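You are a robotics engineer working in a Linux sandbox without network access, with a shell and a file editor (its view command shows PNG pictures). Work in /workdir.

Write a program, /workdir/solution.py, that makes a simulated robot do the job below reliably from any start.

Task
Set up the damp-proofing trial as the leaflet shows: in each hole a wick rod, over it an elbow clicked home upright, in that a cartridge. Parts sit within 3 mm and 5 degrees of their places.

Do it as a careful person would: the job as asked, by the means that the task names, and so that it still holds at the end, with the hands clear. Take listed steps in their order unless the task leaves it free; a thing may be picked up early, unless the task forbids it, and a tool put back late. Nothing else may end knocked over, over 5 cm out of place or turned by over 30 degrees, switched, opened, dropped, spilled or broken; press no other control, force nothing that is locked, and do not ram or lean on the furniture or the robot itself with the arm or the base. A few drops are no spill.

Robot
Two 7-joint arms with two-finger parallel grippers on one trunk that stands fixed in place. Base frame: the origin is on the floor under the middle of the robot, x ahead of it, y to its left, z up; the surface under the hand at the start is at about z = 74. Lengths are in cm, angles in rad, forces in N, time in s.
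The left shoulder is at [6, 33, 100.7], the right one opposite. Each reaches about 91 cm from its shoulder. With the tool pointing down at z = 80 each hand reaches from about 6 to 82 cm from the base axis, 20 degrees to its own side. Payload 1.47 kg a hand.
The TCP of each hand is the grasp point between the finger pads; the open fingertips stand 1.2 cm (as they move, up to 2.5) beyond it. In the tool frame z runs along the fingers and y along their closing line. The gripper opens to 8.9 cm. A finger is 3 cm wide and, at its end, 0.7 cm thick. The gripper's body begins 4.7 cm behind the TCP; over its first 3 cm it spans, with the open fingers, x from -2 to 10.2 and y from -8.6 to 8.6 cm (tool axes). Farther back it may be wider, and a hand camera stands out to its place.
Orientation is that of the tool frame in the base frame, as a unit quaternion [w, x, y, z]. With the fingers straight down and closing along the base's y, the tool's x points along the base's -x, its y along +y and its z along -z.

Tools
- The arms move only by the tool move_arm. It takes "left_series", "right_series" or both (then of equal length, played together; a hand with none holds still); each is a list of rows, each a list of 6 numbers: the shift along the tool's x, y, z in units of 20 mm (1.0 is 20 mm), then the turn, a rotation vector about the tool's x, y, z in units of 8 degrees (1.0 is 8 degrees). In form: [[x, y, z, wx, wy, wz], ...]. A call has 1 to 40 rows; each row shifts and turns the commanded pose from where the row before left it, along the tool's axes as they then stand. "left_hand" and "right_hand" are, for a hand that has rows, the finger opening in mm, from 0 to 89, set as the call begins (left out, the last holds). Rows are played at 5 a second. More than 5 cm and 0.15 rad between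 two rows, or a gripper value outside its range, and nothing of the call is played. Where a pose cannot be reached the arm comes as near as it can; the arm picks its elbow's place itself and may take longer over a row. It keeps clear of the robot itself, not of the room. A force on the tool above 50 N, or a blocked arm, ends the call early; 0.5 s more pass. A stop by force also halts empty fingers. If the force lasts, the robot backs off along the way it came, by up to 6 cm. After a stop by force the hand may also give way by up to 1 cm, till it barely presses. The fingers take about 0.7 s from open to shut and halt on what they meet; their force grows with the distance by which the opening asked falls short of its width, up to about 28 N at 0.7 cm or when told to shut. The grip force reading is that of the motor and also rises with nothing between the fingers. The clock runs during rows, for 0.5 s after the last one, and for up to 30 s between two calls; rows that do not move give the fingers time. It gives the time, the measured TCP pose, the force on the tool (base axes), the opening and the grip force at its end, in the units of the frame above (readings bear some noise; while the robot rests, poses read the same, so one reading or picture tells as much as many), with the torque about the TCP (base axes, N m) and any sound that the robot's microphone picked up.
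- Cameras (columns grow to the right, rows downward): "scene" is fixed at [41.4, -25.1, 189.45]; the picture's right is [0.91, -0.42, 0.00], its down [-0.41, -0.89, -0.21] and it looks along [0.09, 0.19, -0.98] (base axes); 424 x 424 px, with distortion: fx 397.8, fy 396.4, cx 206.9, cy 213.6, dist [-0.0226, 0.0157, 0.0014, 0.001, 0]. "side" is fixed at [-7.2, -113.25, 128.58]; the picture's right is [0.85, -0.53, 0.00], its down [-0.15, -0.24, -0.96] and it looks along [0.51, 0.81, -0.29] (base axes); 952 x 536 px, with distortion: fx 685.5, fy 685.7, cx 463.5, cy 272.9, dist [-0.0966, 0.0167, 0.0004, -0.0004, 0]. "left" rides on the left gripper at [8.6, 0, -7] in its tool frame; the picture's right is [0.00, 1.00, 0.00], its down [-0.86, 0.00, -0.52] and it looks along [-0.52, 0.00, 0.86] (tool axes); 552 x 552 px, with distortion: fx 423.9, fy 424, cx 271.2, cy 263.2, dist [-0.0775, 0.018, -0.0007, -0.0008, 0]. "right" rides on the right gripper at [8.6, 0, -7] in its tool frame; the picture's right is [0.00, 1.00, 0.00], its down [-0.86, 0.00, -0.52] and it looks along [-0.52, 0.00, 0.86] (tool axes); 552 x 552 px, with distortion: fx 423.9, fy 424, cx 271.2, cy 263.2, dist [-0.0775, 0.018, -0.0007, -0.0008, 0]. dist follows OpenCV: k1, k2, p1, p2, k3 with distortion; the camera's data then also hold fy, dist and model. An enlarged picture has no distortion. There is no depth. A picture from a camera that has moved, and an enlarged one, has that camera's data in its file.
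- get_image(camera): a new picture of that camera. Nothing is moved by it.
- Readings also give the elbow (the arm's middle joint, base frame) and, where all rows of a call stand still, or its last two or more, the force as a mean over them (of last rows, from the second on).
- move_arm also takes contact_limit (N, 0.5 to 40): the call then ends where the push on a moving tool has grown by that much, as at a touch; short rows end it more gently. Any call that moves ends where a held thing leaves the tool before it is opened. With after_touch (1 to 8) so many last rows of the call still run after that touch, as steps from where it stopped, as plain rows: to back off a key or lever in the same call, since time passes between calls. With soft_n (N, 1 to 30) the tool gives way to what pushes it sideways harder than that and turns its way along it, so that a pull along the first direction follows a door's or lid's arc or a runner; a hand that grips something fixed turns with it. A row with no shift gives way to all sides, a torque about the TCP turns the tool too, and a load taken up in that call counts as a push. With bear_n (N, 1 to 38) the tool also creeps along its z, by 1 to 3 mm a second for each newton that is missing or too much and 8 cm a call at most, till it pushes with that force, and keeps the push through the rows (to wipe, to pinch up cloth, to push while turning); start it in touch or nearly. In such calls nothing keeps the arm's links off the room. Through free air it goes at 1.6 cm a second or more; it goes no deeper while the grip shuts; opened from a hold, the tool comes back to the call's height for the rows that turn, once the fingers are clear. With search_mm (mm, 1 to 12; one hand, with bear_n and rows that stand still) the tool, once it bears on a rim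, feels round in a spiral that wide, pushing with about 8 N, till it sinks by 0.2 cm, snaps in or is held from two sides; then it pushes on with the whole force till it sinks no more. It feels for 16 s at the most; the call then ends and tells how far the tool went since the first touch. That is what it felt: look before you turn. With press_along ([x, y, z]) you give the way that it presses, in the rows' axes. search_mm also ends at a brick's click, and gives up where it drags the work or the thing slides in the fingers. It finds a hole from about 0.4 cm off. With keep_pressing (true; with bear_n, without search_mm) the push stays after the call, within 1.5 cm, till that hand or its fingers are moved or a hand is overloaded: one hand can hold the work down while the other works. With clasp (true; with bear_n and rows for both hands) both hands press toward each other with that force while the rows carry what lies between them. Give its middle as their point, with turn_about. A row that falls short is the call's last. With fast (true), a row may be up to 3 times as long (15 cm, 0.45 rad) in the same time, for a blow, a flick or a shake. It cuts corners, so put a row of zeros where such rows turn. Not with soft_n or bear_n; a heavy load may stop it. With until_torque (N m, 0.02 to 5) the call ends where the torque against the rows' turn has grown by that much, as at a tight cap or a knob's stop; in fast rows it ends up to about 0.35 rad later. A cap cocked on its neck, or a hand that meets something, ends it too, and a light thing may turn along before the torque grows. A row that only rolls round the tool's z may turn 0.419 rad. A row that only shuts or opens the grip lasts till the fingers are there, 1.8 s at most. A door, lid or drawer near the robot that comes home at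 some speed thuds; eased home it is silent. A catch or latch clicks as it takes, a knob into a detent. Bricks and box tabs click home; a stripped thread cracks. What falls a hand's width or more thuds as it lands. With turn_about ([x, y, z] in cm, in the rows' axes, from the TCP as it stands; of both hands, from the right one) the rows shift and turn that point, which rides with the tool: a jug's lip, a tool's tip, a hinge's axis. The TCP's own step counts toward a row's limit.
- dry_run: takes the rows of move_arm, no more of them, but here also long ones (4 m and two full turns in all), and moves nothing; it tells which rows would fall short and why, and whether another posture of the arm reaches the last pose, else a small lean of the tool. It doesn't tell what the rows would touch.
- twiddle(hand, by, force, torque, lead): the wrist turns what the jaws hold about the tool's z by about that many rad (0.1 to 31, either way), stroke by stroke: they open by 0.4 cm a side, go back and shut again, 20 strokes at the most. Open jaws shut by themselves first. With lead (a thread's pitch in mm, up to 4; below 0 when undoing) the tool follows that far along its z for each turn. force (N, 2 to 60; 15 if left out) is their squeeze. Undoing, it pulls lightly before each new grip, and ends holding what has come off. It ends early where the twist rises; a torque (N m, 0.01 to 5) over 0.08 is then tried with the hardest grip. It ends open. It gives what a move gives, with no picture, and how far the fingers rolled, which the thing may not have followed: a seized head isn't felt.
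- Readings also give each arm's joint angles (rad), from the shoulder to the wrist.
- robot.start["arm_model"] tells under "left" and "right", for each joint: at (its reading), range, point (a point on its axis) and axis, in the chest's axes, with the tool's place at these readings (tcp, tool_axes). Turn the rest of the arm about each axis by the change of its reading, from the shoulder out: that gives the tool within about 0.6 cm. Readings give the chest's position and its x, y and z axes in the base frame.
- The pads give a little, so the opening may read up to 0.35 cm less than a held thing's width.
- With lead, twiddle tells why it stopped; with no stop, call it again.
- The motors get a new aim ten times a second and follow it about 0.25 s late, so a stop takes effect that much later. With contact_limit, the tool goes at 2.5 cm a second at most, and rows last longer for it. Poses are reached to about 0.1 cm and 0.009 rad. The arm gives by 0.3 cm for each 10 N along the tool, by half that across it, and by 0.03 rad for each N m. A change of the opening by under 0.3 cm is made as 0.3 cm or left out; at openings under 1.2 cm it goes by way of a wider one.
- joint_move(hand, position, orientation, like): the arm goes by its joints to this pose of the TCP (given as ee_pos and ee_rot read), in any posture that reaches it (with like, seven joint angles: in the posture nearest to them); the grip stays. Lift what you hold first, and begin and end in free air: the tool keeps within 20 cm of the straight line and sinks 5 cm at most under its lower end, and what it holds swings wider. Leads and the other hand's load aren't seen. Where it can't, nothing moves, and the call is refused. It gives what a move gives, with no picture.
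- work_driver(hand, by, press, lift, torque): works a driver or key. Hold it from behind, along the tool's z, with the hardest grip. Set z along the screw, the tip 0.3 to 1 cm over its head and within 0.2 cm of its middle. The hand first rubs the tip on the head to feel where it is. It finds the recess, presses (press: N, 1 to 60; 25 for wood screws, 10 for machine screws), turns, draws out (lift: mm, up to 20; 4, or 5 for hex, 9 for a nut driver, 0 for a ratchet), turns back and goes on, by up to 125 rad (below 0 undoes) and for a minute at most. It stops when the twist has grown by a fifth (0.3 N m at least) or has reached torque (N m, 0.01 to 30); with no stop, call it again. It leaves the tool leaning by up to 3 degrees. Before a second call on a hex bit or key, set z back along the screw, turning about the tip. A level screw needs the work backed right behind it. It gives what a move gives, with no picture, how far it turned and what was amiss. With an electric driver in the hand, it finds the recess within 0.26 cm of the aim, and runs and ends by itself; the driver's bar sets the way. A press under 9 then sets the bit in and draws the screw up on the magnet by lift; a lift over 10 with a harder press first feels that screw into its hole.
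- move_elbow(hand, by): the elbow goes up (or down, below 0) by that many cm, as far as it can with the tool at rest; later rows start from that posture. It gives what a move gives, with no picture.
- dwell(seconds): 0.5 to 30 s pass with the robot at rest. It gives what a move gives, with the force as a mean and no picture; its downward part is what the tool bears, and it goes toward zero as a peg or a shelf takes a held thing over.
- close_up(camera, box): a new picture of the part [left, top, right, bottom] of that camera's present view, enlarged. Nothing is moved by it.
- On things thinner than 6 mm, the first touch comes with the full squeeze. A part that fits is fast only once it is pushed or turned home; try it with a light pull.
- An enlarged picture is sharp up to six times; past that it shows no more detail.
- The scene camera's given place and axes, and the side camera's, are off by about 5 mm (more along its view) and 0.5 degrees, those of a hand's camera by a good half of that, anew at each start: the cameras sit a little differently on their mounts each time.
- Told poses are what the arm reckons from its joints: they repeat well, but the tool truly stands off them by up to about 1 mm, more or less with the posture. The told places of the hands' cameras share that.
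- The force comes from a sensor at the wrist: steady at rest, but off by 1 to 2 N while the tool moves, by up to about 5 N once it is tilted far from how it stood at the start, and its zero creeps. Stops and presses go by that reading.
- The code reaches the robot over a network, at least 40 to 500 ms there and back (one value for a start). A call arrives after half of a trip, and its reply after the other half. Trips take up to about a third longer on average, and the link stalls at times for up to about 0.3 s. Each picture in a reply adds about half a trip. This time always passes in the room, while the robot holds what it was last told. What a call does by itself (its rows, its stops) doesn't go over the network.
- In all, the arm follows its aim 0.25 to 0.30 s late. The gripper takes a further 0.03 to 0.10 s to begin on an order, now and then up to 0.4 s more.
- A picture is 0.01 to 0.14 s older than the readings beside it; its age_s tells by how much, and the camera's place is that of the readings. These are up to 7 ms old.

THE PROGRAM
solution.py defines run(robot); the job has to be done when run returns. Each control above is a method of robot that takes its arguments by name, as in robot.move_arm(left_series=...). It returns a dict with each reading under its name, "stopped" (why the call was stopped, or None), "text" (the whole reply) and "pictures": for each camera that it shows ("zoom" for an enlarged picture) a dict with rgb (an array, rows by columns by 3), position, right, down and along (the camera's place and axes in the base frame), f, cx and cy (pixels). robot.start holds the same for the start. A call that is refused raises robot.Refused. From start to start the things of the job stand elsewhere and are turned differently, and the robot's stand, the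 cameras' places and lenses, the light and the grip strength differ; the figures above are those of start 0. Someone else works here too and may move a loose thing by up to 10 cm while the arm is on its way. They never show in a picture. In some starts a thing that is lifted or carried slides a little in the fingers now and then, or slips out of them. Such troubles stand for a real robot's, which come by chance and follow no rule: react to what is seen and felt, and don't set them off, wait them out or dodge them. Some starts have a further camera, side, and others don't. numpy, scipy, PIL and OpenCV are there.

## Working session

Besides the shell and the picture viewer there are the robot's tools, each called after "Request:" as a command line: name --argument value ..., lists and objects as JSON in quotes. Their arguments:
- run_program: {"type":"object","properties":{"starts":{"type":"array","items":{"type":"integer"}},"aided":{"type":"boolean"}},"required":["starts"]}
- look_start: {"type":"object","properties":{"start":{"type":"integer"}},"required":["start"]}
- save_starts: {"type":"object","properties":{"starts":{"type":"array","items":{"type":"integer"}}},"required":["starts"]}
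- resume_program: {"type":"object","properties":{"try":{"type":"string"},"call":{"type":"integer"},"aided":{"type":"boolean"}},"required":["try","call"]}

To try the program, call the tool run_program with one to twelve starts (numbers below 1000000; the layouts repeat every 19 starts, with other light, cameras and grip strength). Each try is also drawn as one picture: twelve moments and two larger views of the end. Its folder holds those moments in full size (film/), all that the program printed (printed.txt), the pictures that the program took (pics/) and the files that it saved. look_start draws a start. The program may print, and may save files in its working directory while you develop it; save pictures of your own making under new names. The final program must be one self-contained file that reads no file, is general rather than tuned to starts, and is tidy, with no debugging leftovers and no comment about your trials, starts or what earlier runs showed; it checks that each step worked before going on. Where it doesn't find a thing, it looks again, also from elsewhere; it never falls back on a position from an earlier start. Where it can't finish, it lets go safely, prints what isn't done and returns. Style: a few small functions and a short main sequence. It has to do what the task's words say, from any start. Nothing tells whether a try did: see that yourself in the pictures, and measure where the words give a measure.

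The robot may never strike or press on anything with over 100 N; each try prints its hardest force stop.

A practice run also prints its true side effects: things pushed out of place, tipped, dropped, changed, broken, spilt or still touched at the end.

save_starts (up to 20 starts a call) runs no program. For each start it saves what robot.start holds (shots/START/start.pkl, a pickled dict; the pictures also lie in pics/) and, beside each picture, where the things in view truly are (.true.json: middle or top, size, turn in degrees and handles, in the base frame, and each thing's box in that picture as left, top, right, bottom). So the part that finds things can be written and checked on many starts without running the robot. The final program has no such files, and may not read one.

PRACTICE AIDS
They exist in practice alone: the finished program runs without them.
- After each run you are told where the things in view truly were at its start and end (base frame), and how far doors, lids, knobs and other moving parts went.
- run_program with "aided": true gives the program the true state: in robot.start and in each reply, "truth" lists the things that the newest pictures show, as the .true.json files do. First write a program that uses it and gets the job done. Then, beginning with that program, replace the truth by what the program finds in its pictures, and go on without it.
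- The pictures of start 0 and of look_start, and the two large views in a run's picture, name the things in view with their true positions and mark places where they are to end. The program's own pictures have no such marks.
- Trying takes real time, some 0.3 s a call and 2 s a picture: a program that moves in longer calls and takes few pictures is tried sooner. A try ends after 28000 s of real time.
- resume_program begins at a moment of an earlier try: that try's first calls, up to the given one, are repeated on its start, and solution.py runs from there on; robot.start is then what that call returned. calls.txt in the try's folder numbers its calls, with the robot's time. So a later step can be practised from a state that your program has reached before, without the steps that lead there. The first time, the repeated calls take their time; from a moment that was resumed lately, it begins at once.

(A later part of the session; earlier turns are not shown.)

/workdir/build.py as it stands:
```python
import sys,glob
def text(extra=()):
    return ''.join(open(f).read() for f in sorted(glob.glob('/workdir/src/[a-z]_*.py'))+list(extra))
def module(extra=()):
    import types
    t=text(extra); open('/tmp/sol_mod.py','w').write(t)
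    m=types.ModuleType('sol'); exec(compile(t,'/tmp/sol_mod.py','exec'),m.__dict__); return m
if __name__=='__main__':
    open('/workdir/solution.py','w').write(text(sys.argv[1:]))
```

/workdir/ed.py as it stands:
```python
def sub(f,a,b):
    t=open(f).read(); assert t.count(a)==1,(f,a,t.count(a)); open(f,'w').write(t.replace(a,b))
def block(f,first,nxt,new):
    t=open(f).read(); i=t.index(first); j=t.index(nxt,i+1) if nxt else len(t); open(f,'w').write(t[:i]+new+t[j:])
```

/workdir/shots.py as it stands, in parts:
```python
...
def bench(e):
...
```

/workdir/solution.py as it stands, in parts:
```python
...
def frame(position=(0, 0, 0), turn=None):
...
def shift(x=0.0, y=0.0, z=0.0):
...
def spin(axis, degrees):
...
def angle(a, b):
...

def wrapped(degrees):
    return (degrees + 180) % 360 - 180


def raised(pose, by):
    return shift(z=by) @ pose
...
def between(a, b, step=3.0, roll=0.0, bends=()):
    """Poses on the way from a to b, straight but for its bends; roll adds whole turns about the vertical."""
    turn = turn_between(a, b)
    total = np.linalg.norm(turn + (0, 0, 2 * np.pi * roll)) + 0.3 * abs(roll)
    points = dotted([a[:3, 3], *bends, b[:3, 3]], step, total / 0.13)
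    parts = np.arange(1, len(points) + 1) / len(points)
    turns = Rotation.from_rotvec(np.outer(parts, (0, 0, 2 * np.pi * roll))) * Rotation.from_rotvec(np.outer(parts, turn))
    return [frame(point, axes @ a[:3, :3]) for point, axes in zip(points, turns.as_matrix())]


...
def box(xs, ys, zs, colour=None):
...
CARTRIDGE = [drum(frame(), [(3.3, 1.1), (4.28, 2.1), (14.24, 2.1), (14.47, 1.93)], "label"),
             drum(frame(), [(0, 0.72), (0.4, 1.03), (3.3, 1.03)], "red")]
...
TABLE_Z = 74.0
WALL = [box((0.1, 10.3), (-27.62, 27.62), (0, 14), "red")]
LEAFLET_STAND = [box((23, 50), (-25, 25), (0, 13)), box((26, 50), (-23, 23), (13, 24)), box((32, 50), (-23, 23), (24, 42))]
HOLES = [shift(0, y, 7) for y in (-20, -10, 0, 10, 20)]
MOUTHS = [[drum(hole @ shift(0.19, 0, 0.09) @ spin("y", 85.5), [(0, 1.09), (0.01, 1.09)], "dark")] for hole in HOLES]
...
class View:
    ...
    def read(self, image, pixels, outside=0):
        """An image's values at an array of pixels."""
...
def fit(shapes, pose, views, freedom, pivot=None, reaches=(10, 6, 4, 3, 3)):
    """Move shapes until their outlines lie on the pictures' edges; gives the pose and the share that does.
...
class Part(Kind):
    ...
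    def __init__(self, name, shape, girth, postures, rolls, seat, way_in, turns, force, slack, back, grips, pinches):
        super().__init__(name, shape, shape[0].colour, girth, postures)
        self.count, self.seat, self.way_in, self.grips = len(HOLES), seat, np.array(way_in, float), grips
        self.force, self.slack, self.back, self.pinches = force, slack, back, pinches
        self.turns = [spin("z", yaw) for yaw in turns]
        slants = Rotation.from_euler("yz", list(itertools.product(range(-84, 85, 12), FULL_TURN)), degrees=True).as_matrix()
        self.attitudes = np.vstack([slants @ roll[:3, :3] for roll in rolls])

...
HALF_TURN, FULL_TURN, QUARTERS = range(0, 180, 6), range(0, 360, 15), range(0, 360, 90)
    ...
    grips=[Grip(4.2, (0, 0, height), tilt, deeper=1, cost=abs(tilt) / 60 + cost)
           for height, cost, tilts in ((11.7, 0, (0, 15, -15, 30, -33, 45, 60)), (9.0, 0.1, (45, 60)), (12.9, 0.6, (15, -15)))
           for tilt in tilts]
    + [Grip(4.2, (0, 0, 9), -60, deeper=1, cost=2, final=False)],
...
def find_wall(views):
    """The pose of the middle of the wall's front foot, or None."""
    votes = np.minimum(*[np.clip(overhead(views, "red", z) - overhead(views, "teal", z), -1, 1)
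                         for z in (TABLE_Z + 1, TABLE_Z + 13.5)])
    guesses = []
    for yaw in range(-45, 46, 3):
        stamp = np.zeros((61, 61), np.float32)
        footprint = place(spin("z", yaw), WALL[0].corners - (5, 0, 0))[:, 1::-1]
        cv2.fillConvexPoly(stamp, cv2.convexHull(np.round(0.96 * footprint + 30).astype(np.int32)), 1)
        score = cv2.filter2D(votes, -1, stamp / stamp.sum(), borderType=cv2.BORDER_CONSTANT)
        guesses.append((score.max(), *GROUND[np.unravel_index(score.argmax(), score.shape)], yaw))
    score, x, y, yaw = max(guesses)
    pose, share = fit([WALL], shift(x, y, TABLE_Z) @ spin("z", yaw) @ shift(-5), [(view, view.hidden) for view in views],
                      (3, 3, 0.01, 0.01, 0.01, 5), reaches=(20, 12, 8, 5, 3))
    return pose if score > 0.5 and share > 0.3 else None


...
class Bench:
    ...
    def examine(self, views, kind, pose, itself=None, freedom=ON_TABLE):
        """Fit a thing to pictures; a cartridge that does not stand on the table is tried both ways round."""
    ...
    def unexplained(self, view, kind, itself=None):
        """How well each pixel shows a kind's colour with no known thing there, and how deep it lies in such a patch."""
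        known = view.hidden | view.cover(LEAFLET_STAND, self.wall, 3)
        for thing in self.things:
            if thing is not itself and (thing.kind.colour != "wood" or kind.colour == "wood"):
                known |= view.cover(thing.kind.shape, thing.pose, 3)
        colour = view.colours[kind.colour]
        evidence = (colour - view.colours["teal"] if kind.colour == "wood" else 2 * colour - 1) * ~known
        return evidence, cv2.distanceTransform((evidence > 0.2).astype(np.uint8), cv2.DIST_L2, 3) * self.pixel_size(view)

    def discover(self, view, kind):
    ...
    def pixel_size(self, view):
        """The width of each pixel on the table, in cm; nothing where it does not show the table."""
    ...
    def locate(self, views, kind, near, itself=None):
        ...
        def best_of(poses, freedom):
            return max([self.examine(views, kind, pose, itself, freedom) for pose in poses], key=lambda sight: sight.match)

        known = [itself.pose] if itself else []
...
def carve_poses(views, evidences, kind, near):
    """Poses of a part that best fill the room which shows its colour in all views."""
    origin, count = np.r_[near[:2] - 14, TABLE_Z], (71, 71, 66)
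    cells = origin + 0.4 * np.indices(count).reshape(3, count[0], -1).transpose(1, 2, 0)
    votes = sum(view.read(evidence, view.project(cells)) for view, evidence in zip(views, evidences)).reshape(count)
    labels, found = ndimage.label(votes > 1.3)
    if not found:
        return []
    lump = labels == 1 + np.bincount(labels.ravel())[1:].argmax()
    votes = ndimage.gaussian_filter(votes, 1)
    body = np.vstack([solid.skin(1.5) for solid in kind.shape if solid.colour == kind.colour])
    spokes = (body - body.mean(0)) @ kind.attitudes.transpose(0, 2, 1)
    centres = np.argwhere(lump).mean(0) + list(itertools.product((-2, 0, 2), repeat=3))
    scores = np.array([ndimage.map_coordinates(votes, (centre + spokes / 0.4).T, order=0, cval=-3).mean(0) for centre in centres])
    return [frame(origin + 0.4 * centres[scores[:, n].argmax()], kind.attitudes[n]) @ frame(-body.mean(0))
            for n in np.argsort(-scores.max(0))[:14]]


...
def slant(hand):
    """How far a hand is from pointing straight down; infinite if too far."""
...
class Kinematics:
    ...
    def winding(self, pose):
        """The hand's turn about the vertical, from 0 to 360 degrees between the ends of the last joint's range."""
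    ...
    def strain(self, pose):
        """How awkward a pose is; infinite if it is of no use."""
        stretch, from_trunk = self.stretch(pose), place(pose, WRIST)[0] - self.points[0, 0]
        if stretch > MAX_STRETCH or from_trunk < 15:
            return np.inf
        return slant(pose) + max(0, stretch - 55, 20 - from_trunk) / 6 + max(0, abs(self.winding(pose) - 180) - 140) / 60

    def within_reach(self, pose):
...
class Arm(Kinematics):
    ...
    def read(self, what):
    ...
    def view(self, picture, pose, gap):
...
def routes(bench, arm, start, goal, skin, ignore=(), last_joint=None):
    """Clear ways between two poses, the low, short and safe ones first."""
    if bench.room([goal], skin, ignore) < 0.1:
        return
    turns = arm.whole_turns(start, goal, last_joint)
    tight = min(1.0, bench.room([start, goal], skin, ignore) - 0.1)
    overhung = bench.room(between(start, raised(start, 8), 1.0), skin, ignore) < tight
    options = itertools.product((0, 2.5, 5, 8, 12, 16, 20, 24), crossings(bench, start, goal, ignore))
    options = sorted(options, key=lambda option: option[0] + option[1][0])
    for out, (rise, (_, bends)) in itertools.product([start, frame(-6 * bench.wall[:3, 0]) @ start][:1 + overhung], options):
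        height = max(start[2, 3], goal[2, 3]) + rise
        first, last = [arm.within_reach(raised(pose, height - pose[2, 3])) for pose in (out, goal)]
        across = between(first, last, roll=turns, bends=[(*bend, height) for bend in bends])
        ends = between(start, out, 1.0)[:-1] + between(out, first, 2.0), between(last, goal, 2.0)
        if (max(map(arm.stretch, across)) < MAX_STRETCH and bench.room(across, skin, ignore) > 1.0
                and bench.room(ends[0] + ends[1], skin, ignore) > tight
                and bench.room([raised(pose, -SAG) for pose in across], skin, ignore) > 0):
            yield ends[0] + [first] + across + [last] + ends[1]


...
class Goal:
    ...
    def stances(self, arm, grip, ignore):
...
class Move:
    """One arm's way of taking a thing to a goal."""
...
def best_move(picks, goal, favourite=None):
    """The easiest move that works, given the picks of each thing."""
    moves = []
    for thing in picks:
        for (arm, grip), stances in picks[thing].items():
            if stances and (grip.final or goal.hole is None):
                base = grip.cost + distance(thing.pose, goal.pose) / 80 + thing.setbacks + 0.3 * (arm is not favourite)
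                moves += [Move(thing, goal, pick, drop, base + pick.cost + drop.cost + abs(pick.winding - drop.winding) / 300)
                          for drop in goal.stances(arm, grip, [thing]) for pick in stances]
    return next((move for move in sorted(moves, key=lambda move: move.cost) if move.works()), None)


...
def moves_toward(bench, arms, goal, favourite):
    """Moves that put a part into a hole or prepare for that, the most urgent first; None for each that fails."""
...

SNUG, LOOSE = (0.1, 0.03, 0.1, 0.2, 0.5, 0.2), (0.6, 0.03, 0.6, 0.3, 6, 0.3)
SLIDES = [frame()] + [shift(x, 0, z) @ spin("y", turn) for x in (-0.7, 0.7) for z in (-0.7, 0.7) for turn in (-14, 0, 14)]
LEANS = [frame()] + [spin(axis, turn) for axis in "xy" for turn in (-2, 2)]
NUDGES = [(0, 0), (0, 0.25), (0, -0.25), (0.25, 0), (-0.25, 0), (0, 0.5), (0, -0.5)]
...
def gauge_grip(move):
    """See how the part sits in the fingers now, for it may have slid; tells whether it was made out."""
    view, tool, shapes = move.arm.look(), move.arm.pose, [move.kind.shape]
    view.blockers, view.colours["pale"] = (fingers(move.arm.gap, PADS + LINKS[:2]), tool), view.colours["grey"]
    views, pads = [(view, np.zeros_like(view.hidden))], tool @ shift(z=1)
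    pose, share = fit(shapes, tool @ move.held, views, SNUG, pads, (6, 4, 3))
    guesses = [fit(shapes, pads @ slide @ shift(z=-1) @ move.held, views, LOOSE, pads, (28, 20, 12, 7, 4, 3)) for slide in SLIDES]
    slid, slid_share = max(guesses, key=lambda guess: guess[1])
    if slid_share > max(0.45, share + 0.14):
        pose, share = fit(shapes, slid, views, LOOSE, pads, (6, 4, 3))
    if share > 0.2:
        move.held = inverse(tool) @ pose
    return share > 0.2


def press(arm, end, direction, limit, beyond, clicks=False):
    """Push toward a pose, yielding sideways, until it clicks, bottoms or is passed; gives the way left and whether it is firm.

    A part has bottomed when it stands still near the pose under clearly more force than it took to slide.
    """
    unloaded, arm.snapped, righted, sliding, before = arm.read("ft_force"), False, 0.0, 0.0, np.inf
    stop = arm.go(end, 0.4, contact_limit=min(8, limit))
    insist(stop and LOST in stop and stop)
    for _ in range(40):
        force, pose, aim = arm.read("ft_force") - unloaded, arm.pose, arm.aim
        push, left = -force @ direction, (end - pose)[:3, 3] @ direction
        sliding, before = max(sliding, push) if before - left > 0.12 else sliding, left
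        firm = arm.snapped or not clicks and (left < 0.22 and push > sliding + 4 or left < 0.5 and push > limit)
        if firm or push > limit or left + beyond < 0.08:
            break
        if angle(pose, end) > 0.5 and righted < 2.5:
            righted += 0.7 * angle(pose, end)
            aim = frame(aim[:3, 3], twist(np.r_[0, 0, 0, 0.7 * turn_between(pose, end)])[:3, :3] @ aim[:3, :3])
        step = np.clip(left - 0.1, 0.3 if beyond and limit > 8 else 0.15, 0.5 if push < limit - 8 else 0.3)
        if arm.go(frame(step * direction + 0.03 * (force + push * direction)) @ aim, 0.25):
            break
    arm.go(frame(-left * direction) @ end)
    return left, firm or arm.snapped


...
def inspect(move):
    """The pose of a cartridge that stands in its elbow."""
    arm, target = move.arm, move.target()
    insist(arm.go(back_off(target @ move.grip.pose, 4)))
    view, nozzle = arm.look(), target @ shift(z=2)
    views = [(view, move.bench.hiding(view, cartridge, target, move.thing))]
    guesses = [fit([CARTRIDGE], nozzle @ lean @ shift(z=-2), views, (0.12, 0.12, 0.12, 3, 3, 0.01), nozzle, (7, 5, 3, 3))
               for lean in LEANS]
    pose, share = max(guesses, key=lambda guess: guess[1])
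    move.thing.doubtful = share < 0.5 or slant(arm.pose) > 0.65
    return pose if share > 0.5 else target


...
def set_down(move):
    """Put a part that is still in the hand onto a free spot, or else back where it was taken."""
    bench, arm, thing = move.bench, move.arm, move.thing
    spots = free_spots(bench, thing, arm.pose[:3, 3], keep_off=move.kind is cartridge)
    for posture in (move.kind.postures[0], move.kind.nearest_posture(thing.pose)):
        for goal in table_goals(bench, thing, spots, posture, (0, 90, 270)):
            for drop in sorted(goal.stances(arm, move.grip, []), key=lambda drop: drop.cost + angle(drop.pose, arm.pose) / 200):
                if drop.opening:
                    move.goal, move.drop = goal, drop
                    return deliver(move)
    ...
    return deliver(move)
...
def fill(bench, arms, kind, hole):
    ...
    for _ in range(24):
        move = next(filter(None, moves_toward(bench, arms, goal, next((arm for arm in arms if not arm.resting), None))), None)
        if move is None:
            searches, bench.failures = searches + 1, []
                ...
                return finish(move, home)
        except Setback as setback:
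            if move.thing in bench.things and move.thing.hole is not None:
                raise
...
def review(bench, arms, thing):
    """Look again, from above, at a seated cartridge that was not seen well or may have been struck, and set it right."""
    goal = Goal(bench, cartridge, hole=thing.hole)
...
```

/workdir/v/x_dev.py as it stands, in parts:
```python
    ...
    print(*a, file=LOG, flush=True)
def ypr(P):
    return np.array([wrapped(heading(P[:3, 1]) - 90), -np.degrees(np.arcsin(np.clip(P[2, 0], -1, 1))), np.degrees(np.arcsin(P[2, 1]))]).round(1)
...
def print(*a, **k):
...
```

```bash
cd /workdir && python3 - <<'E'
import glob
from ed import sub
def S(a,b):
    fs=[f for f in glob.glob('src/[a-z]_*.py') if a in open(f).read()]
    assert len(fs)==1,(a,fs); sub(fs[0],a,b)
S('''def wrapped(degrees):
    return (degrees + 180) % 360 - 180


''','')
S('''    turns = Rotation.from_rotvec(np.outer(parts, (0, 0, 2 * np.pi * roll))) * Rotation.from_rotvec(np.outer(parts, turn))
''','''    rolls = Rotation.from_rotvec(np.outer(parts, (0, 0, 2 * np.pi * roll)))
    turns = rolls * Rotation.from_rotvec(np.outer(parts, turn))
''')
S('''box((26, 50), (-23, 23), (13, 24)), box((32''','''box((26, 50), (-23, 23), (13, 24)),
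                 box((32''')
S('''        slants = Rotation.from_euler("yz", list(itertools.product(range(-84, 85, 12), FULL_TURN)), degrees=True).as_matrix()
''','''        angles = list(itertools.product(range(-84, 85, 12), FULL_TURN))
        slants = Rotation.from_euler("yz", angles, degrees=True).as_matrix()
''')
S('''(9.0, 0.1, (45, 60)), (12.9, 0.6, (15, -15)))''','''(9.0, 0.1, (45, 60)),
                                       (12.9, 0.6, (15, -15)))''')
S('''    pose, share = fit([WALL], shift(x, y, TABLE_Z) @ spin("z", yaw) @ shift(-5), [(view, view.hidden) for view in views],
''','''    guess = shift(x, y, TABLE_Z) @ spin("z", yaw) @ shift(-5)
    pose, share = fit([WALL], guess, [(view, view.hidden) for view in views],
''')
S('''        return evidence, cv2.distanceTransform((evidence > 0.2).astype(np.uint8), cv2.DIST_L2, 3) * self.pixel_size(view)
''','''        depth = cv2.distanceTransform((evidence > 0.2).astype(np.uint8), cv2.DIST_L2, 3)
        return evidence, depth * self.pixel_size(view)
''')
S('''            return max([self.examine(views, kind, pose, itself, freedom) for pose in poses], key=lambda sight: sight.match)
''','''            sights = [self.examine(views, kind, pose, itself, freedom) for pose in poses]
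            return max(sights, key=lambda sight: sight.match)
''')
S('''order=0, cval=-3).mean(0) for centre in centres])''','''order=0, cval=-3).mean(0)
                       for centre in centres])''')
S('''        return slant(pose) + max(0, stretch - 55, 20 - from_trunk) / 6 + max(0, abs(self.winding(pose) - 180) - 140) / 60
''','''        wound = abs(self.winding(pose) - 180)
        return slant(pose) + max(0, stretch - 55, 20 - from_trunk) / 6 + max(0, wound - 140) / 60
''')
S('''    for out, (rise, (_, bends)) in itertools.product([start, frame(-6 * bench.wall[:3, 0]) @ start][:1 + overhung], options):
''','''    exits = [start, frame(-6 * bench.wall[:3, 0]) @ start] if overhung else [start]
    for out, (rise, (_, bends)) in itertools.product(exits, options):
''')
S('''                moves += [Move(thing, goal, pick, drop, base + pick.cost + drop.cost + abs(pick.winding - drop.winding) / 300)
                          for drop in goal.stances(arm, grip, [thing]) for pick in stances]
''','''                for drop, pick in itertools.product(goal.stances(arm, grip, [thing]), stances):
                    cost = base + pick.cost + drop.cost + abs(pick.winding - drop.winding) / 300
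                    moves.append(Move(thing, goal, pick, drop, cost))
''')
S('''SLIDES = [frame()] + [shift(x, 0, z) @ spin("y", turn) for x in''','''SLIDES = [frame()] + [shift(x, 0, z) @ spin("y", turn)
                      for x in''')
S('''(28, 20, 12, 7, 4, 3)) for slide in SLIDES]''','''(28, 20, 12, 7, 4, 3))
               for slide in SLIDES]''')
S('''    """Push toward a pose, yielding sideways, until it clicks, bottoms or is passed; gives the way left and whether it is firm.

    A part has bottomed when it stands still near the pose under clearly more force than it took to slide.
''','''    """Push toward a pose, yielding sideways, until the part clicks, bottoms or has passed it.

    A part has bottomed when it stands still near the pose under clearly more force than it took to slide.
    Gives the way that is left and whether the part is firm.
''')
S('''    guesses = [fit([CARTRIDGE], nozzle @ lean @ shift(z=-2), views, (0.12, 0.12, 0.12, 3, 3, 0.01), nozzle, (7, 5, 3, 3))
               for lean in LEANS]
''','''    guesses = [fit([CARTRIDGE], nozzle @ lean @ shift(z=-2), views, SEATED, nozzle, (7, 5, 3, 3)) for lean in LEANS]
''')
S('''SNUG, LOOSE = (0.1, 0.03, 0.1, 0.2, 0.5, 0.2), (0.6, 0.03, 0.6, 0.3, 6, 0.3)
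''','''SNUG, LOOSE, SEATED = (0.1, 0.03, 0.1, 0.2, 0.5, 0.2), (0.6, 0.03, 0.6, 0.3, 6, 0.3), (0.12, 0.12, 0.12, 3, 3, 0.01)
''')
S('''            for drop in sorted(goal.stances(arm, move.grip, []), key=lambda drop: drop.cost + angle(drop.pose, arm.pose) / 200):
''','''            drops = goal.stances(arm, move.grip, [])
            for drop in sorted(drops, key=lambda drop: drop.cost + angle(drop.pose, arm.pose) / 200):
''')
S('''        move = next(filter(None, moves_toward(bench, arms, goal, next((arm for arm in arms if not arm.resting), None))), None)
''','''        at_work = next((arm for arm in arms if not arm.resting), None)
        move = next(filter(None, moves_toward(bench, arms, goal, at_work)), None)
''')
S('''    """Look again, from above, at a seated cartridge that was not seen well or may have been struck, and set it right."""''',
  '''    """Look from above at a seated cartridge that was not seen well or may have been struck, and set it right."""''')
S('''    except Setback as setback:
        print(f"Stopped''','''    except (Setback, robot.Refused) as setback:
        print(f"Stopped''')
sub('v/x_dev.py','def ypr(P):','def wrapped(d):\n    return (d + 180) % 360 - 180\ndef ypr(P):')
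E
python3 build.py && awk 'length>120{print FNR": "length": "$0}' solution.py; python3 -c "import solution; print('ok')"; rm -rf __pycache__; diff -r v/bak/src_029 src | grep -c '^[<>]'; python3 - <<'E'
import symtable,builtins,ast
t=open('/workdir/solution.py').read()
import types
m={}; exec(compile(t,'s','exec'),m)
def walk(s):
    for sym in s.get_symbols():
        if sym.is_global() and sym.is_referenced() and sym.get_name() not in m and not hasattr(builtins,sym.get_name()): print('undefined',sym.get_name(),s.get_name())
        if s.get_type()=='function' and sym.is_local() and not sym.is_referenced() and not sym.is_parameter() and sym.get_name()!='_':
            if not any(sym.get_name() in [x.get_name() for x in c.get_symbols()] for c in s.get_children()): print('unused local',sym.get_name(),s.get_name())
    for c in s.get_children(): walk(c)
walk(symtable.symtable(t,'s','exec'))
E
cp -r src v/bak/src_030
```

```text
ok
63
undefined y top
undefined hole top
undefined z top
undefined tilt top
undefined cost top
undefined x top
undefined roll top
undefined yaw top
undefined aside top
undefined closings top
undefined height top
undefined tilts top
undefined turn top
undefined axis top
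unused local marks dotted
unused local local gaps
unused local tip fingers
unused local slants __init__
unused local stats find_table
unused local middles find_table
unused local spokes carve_poses
unused local height routes
unused local column free_spots
unused local nozzle inspect
unused local views inspect
```

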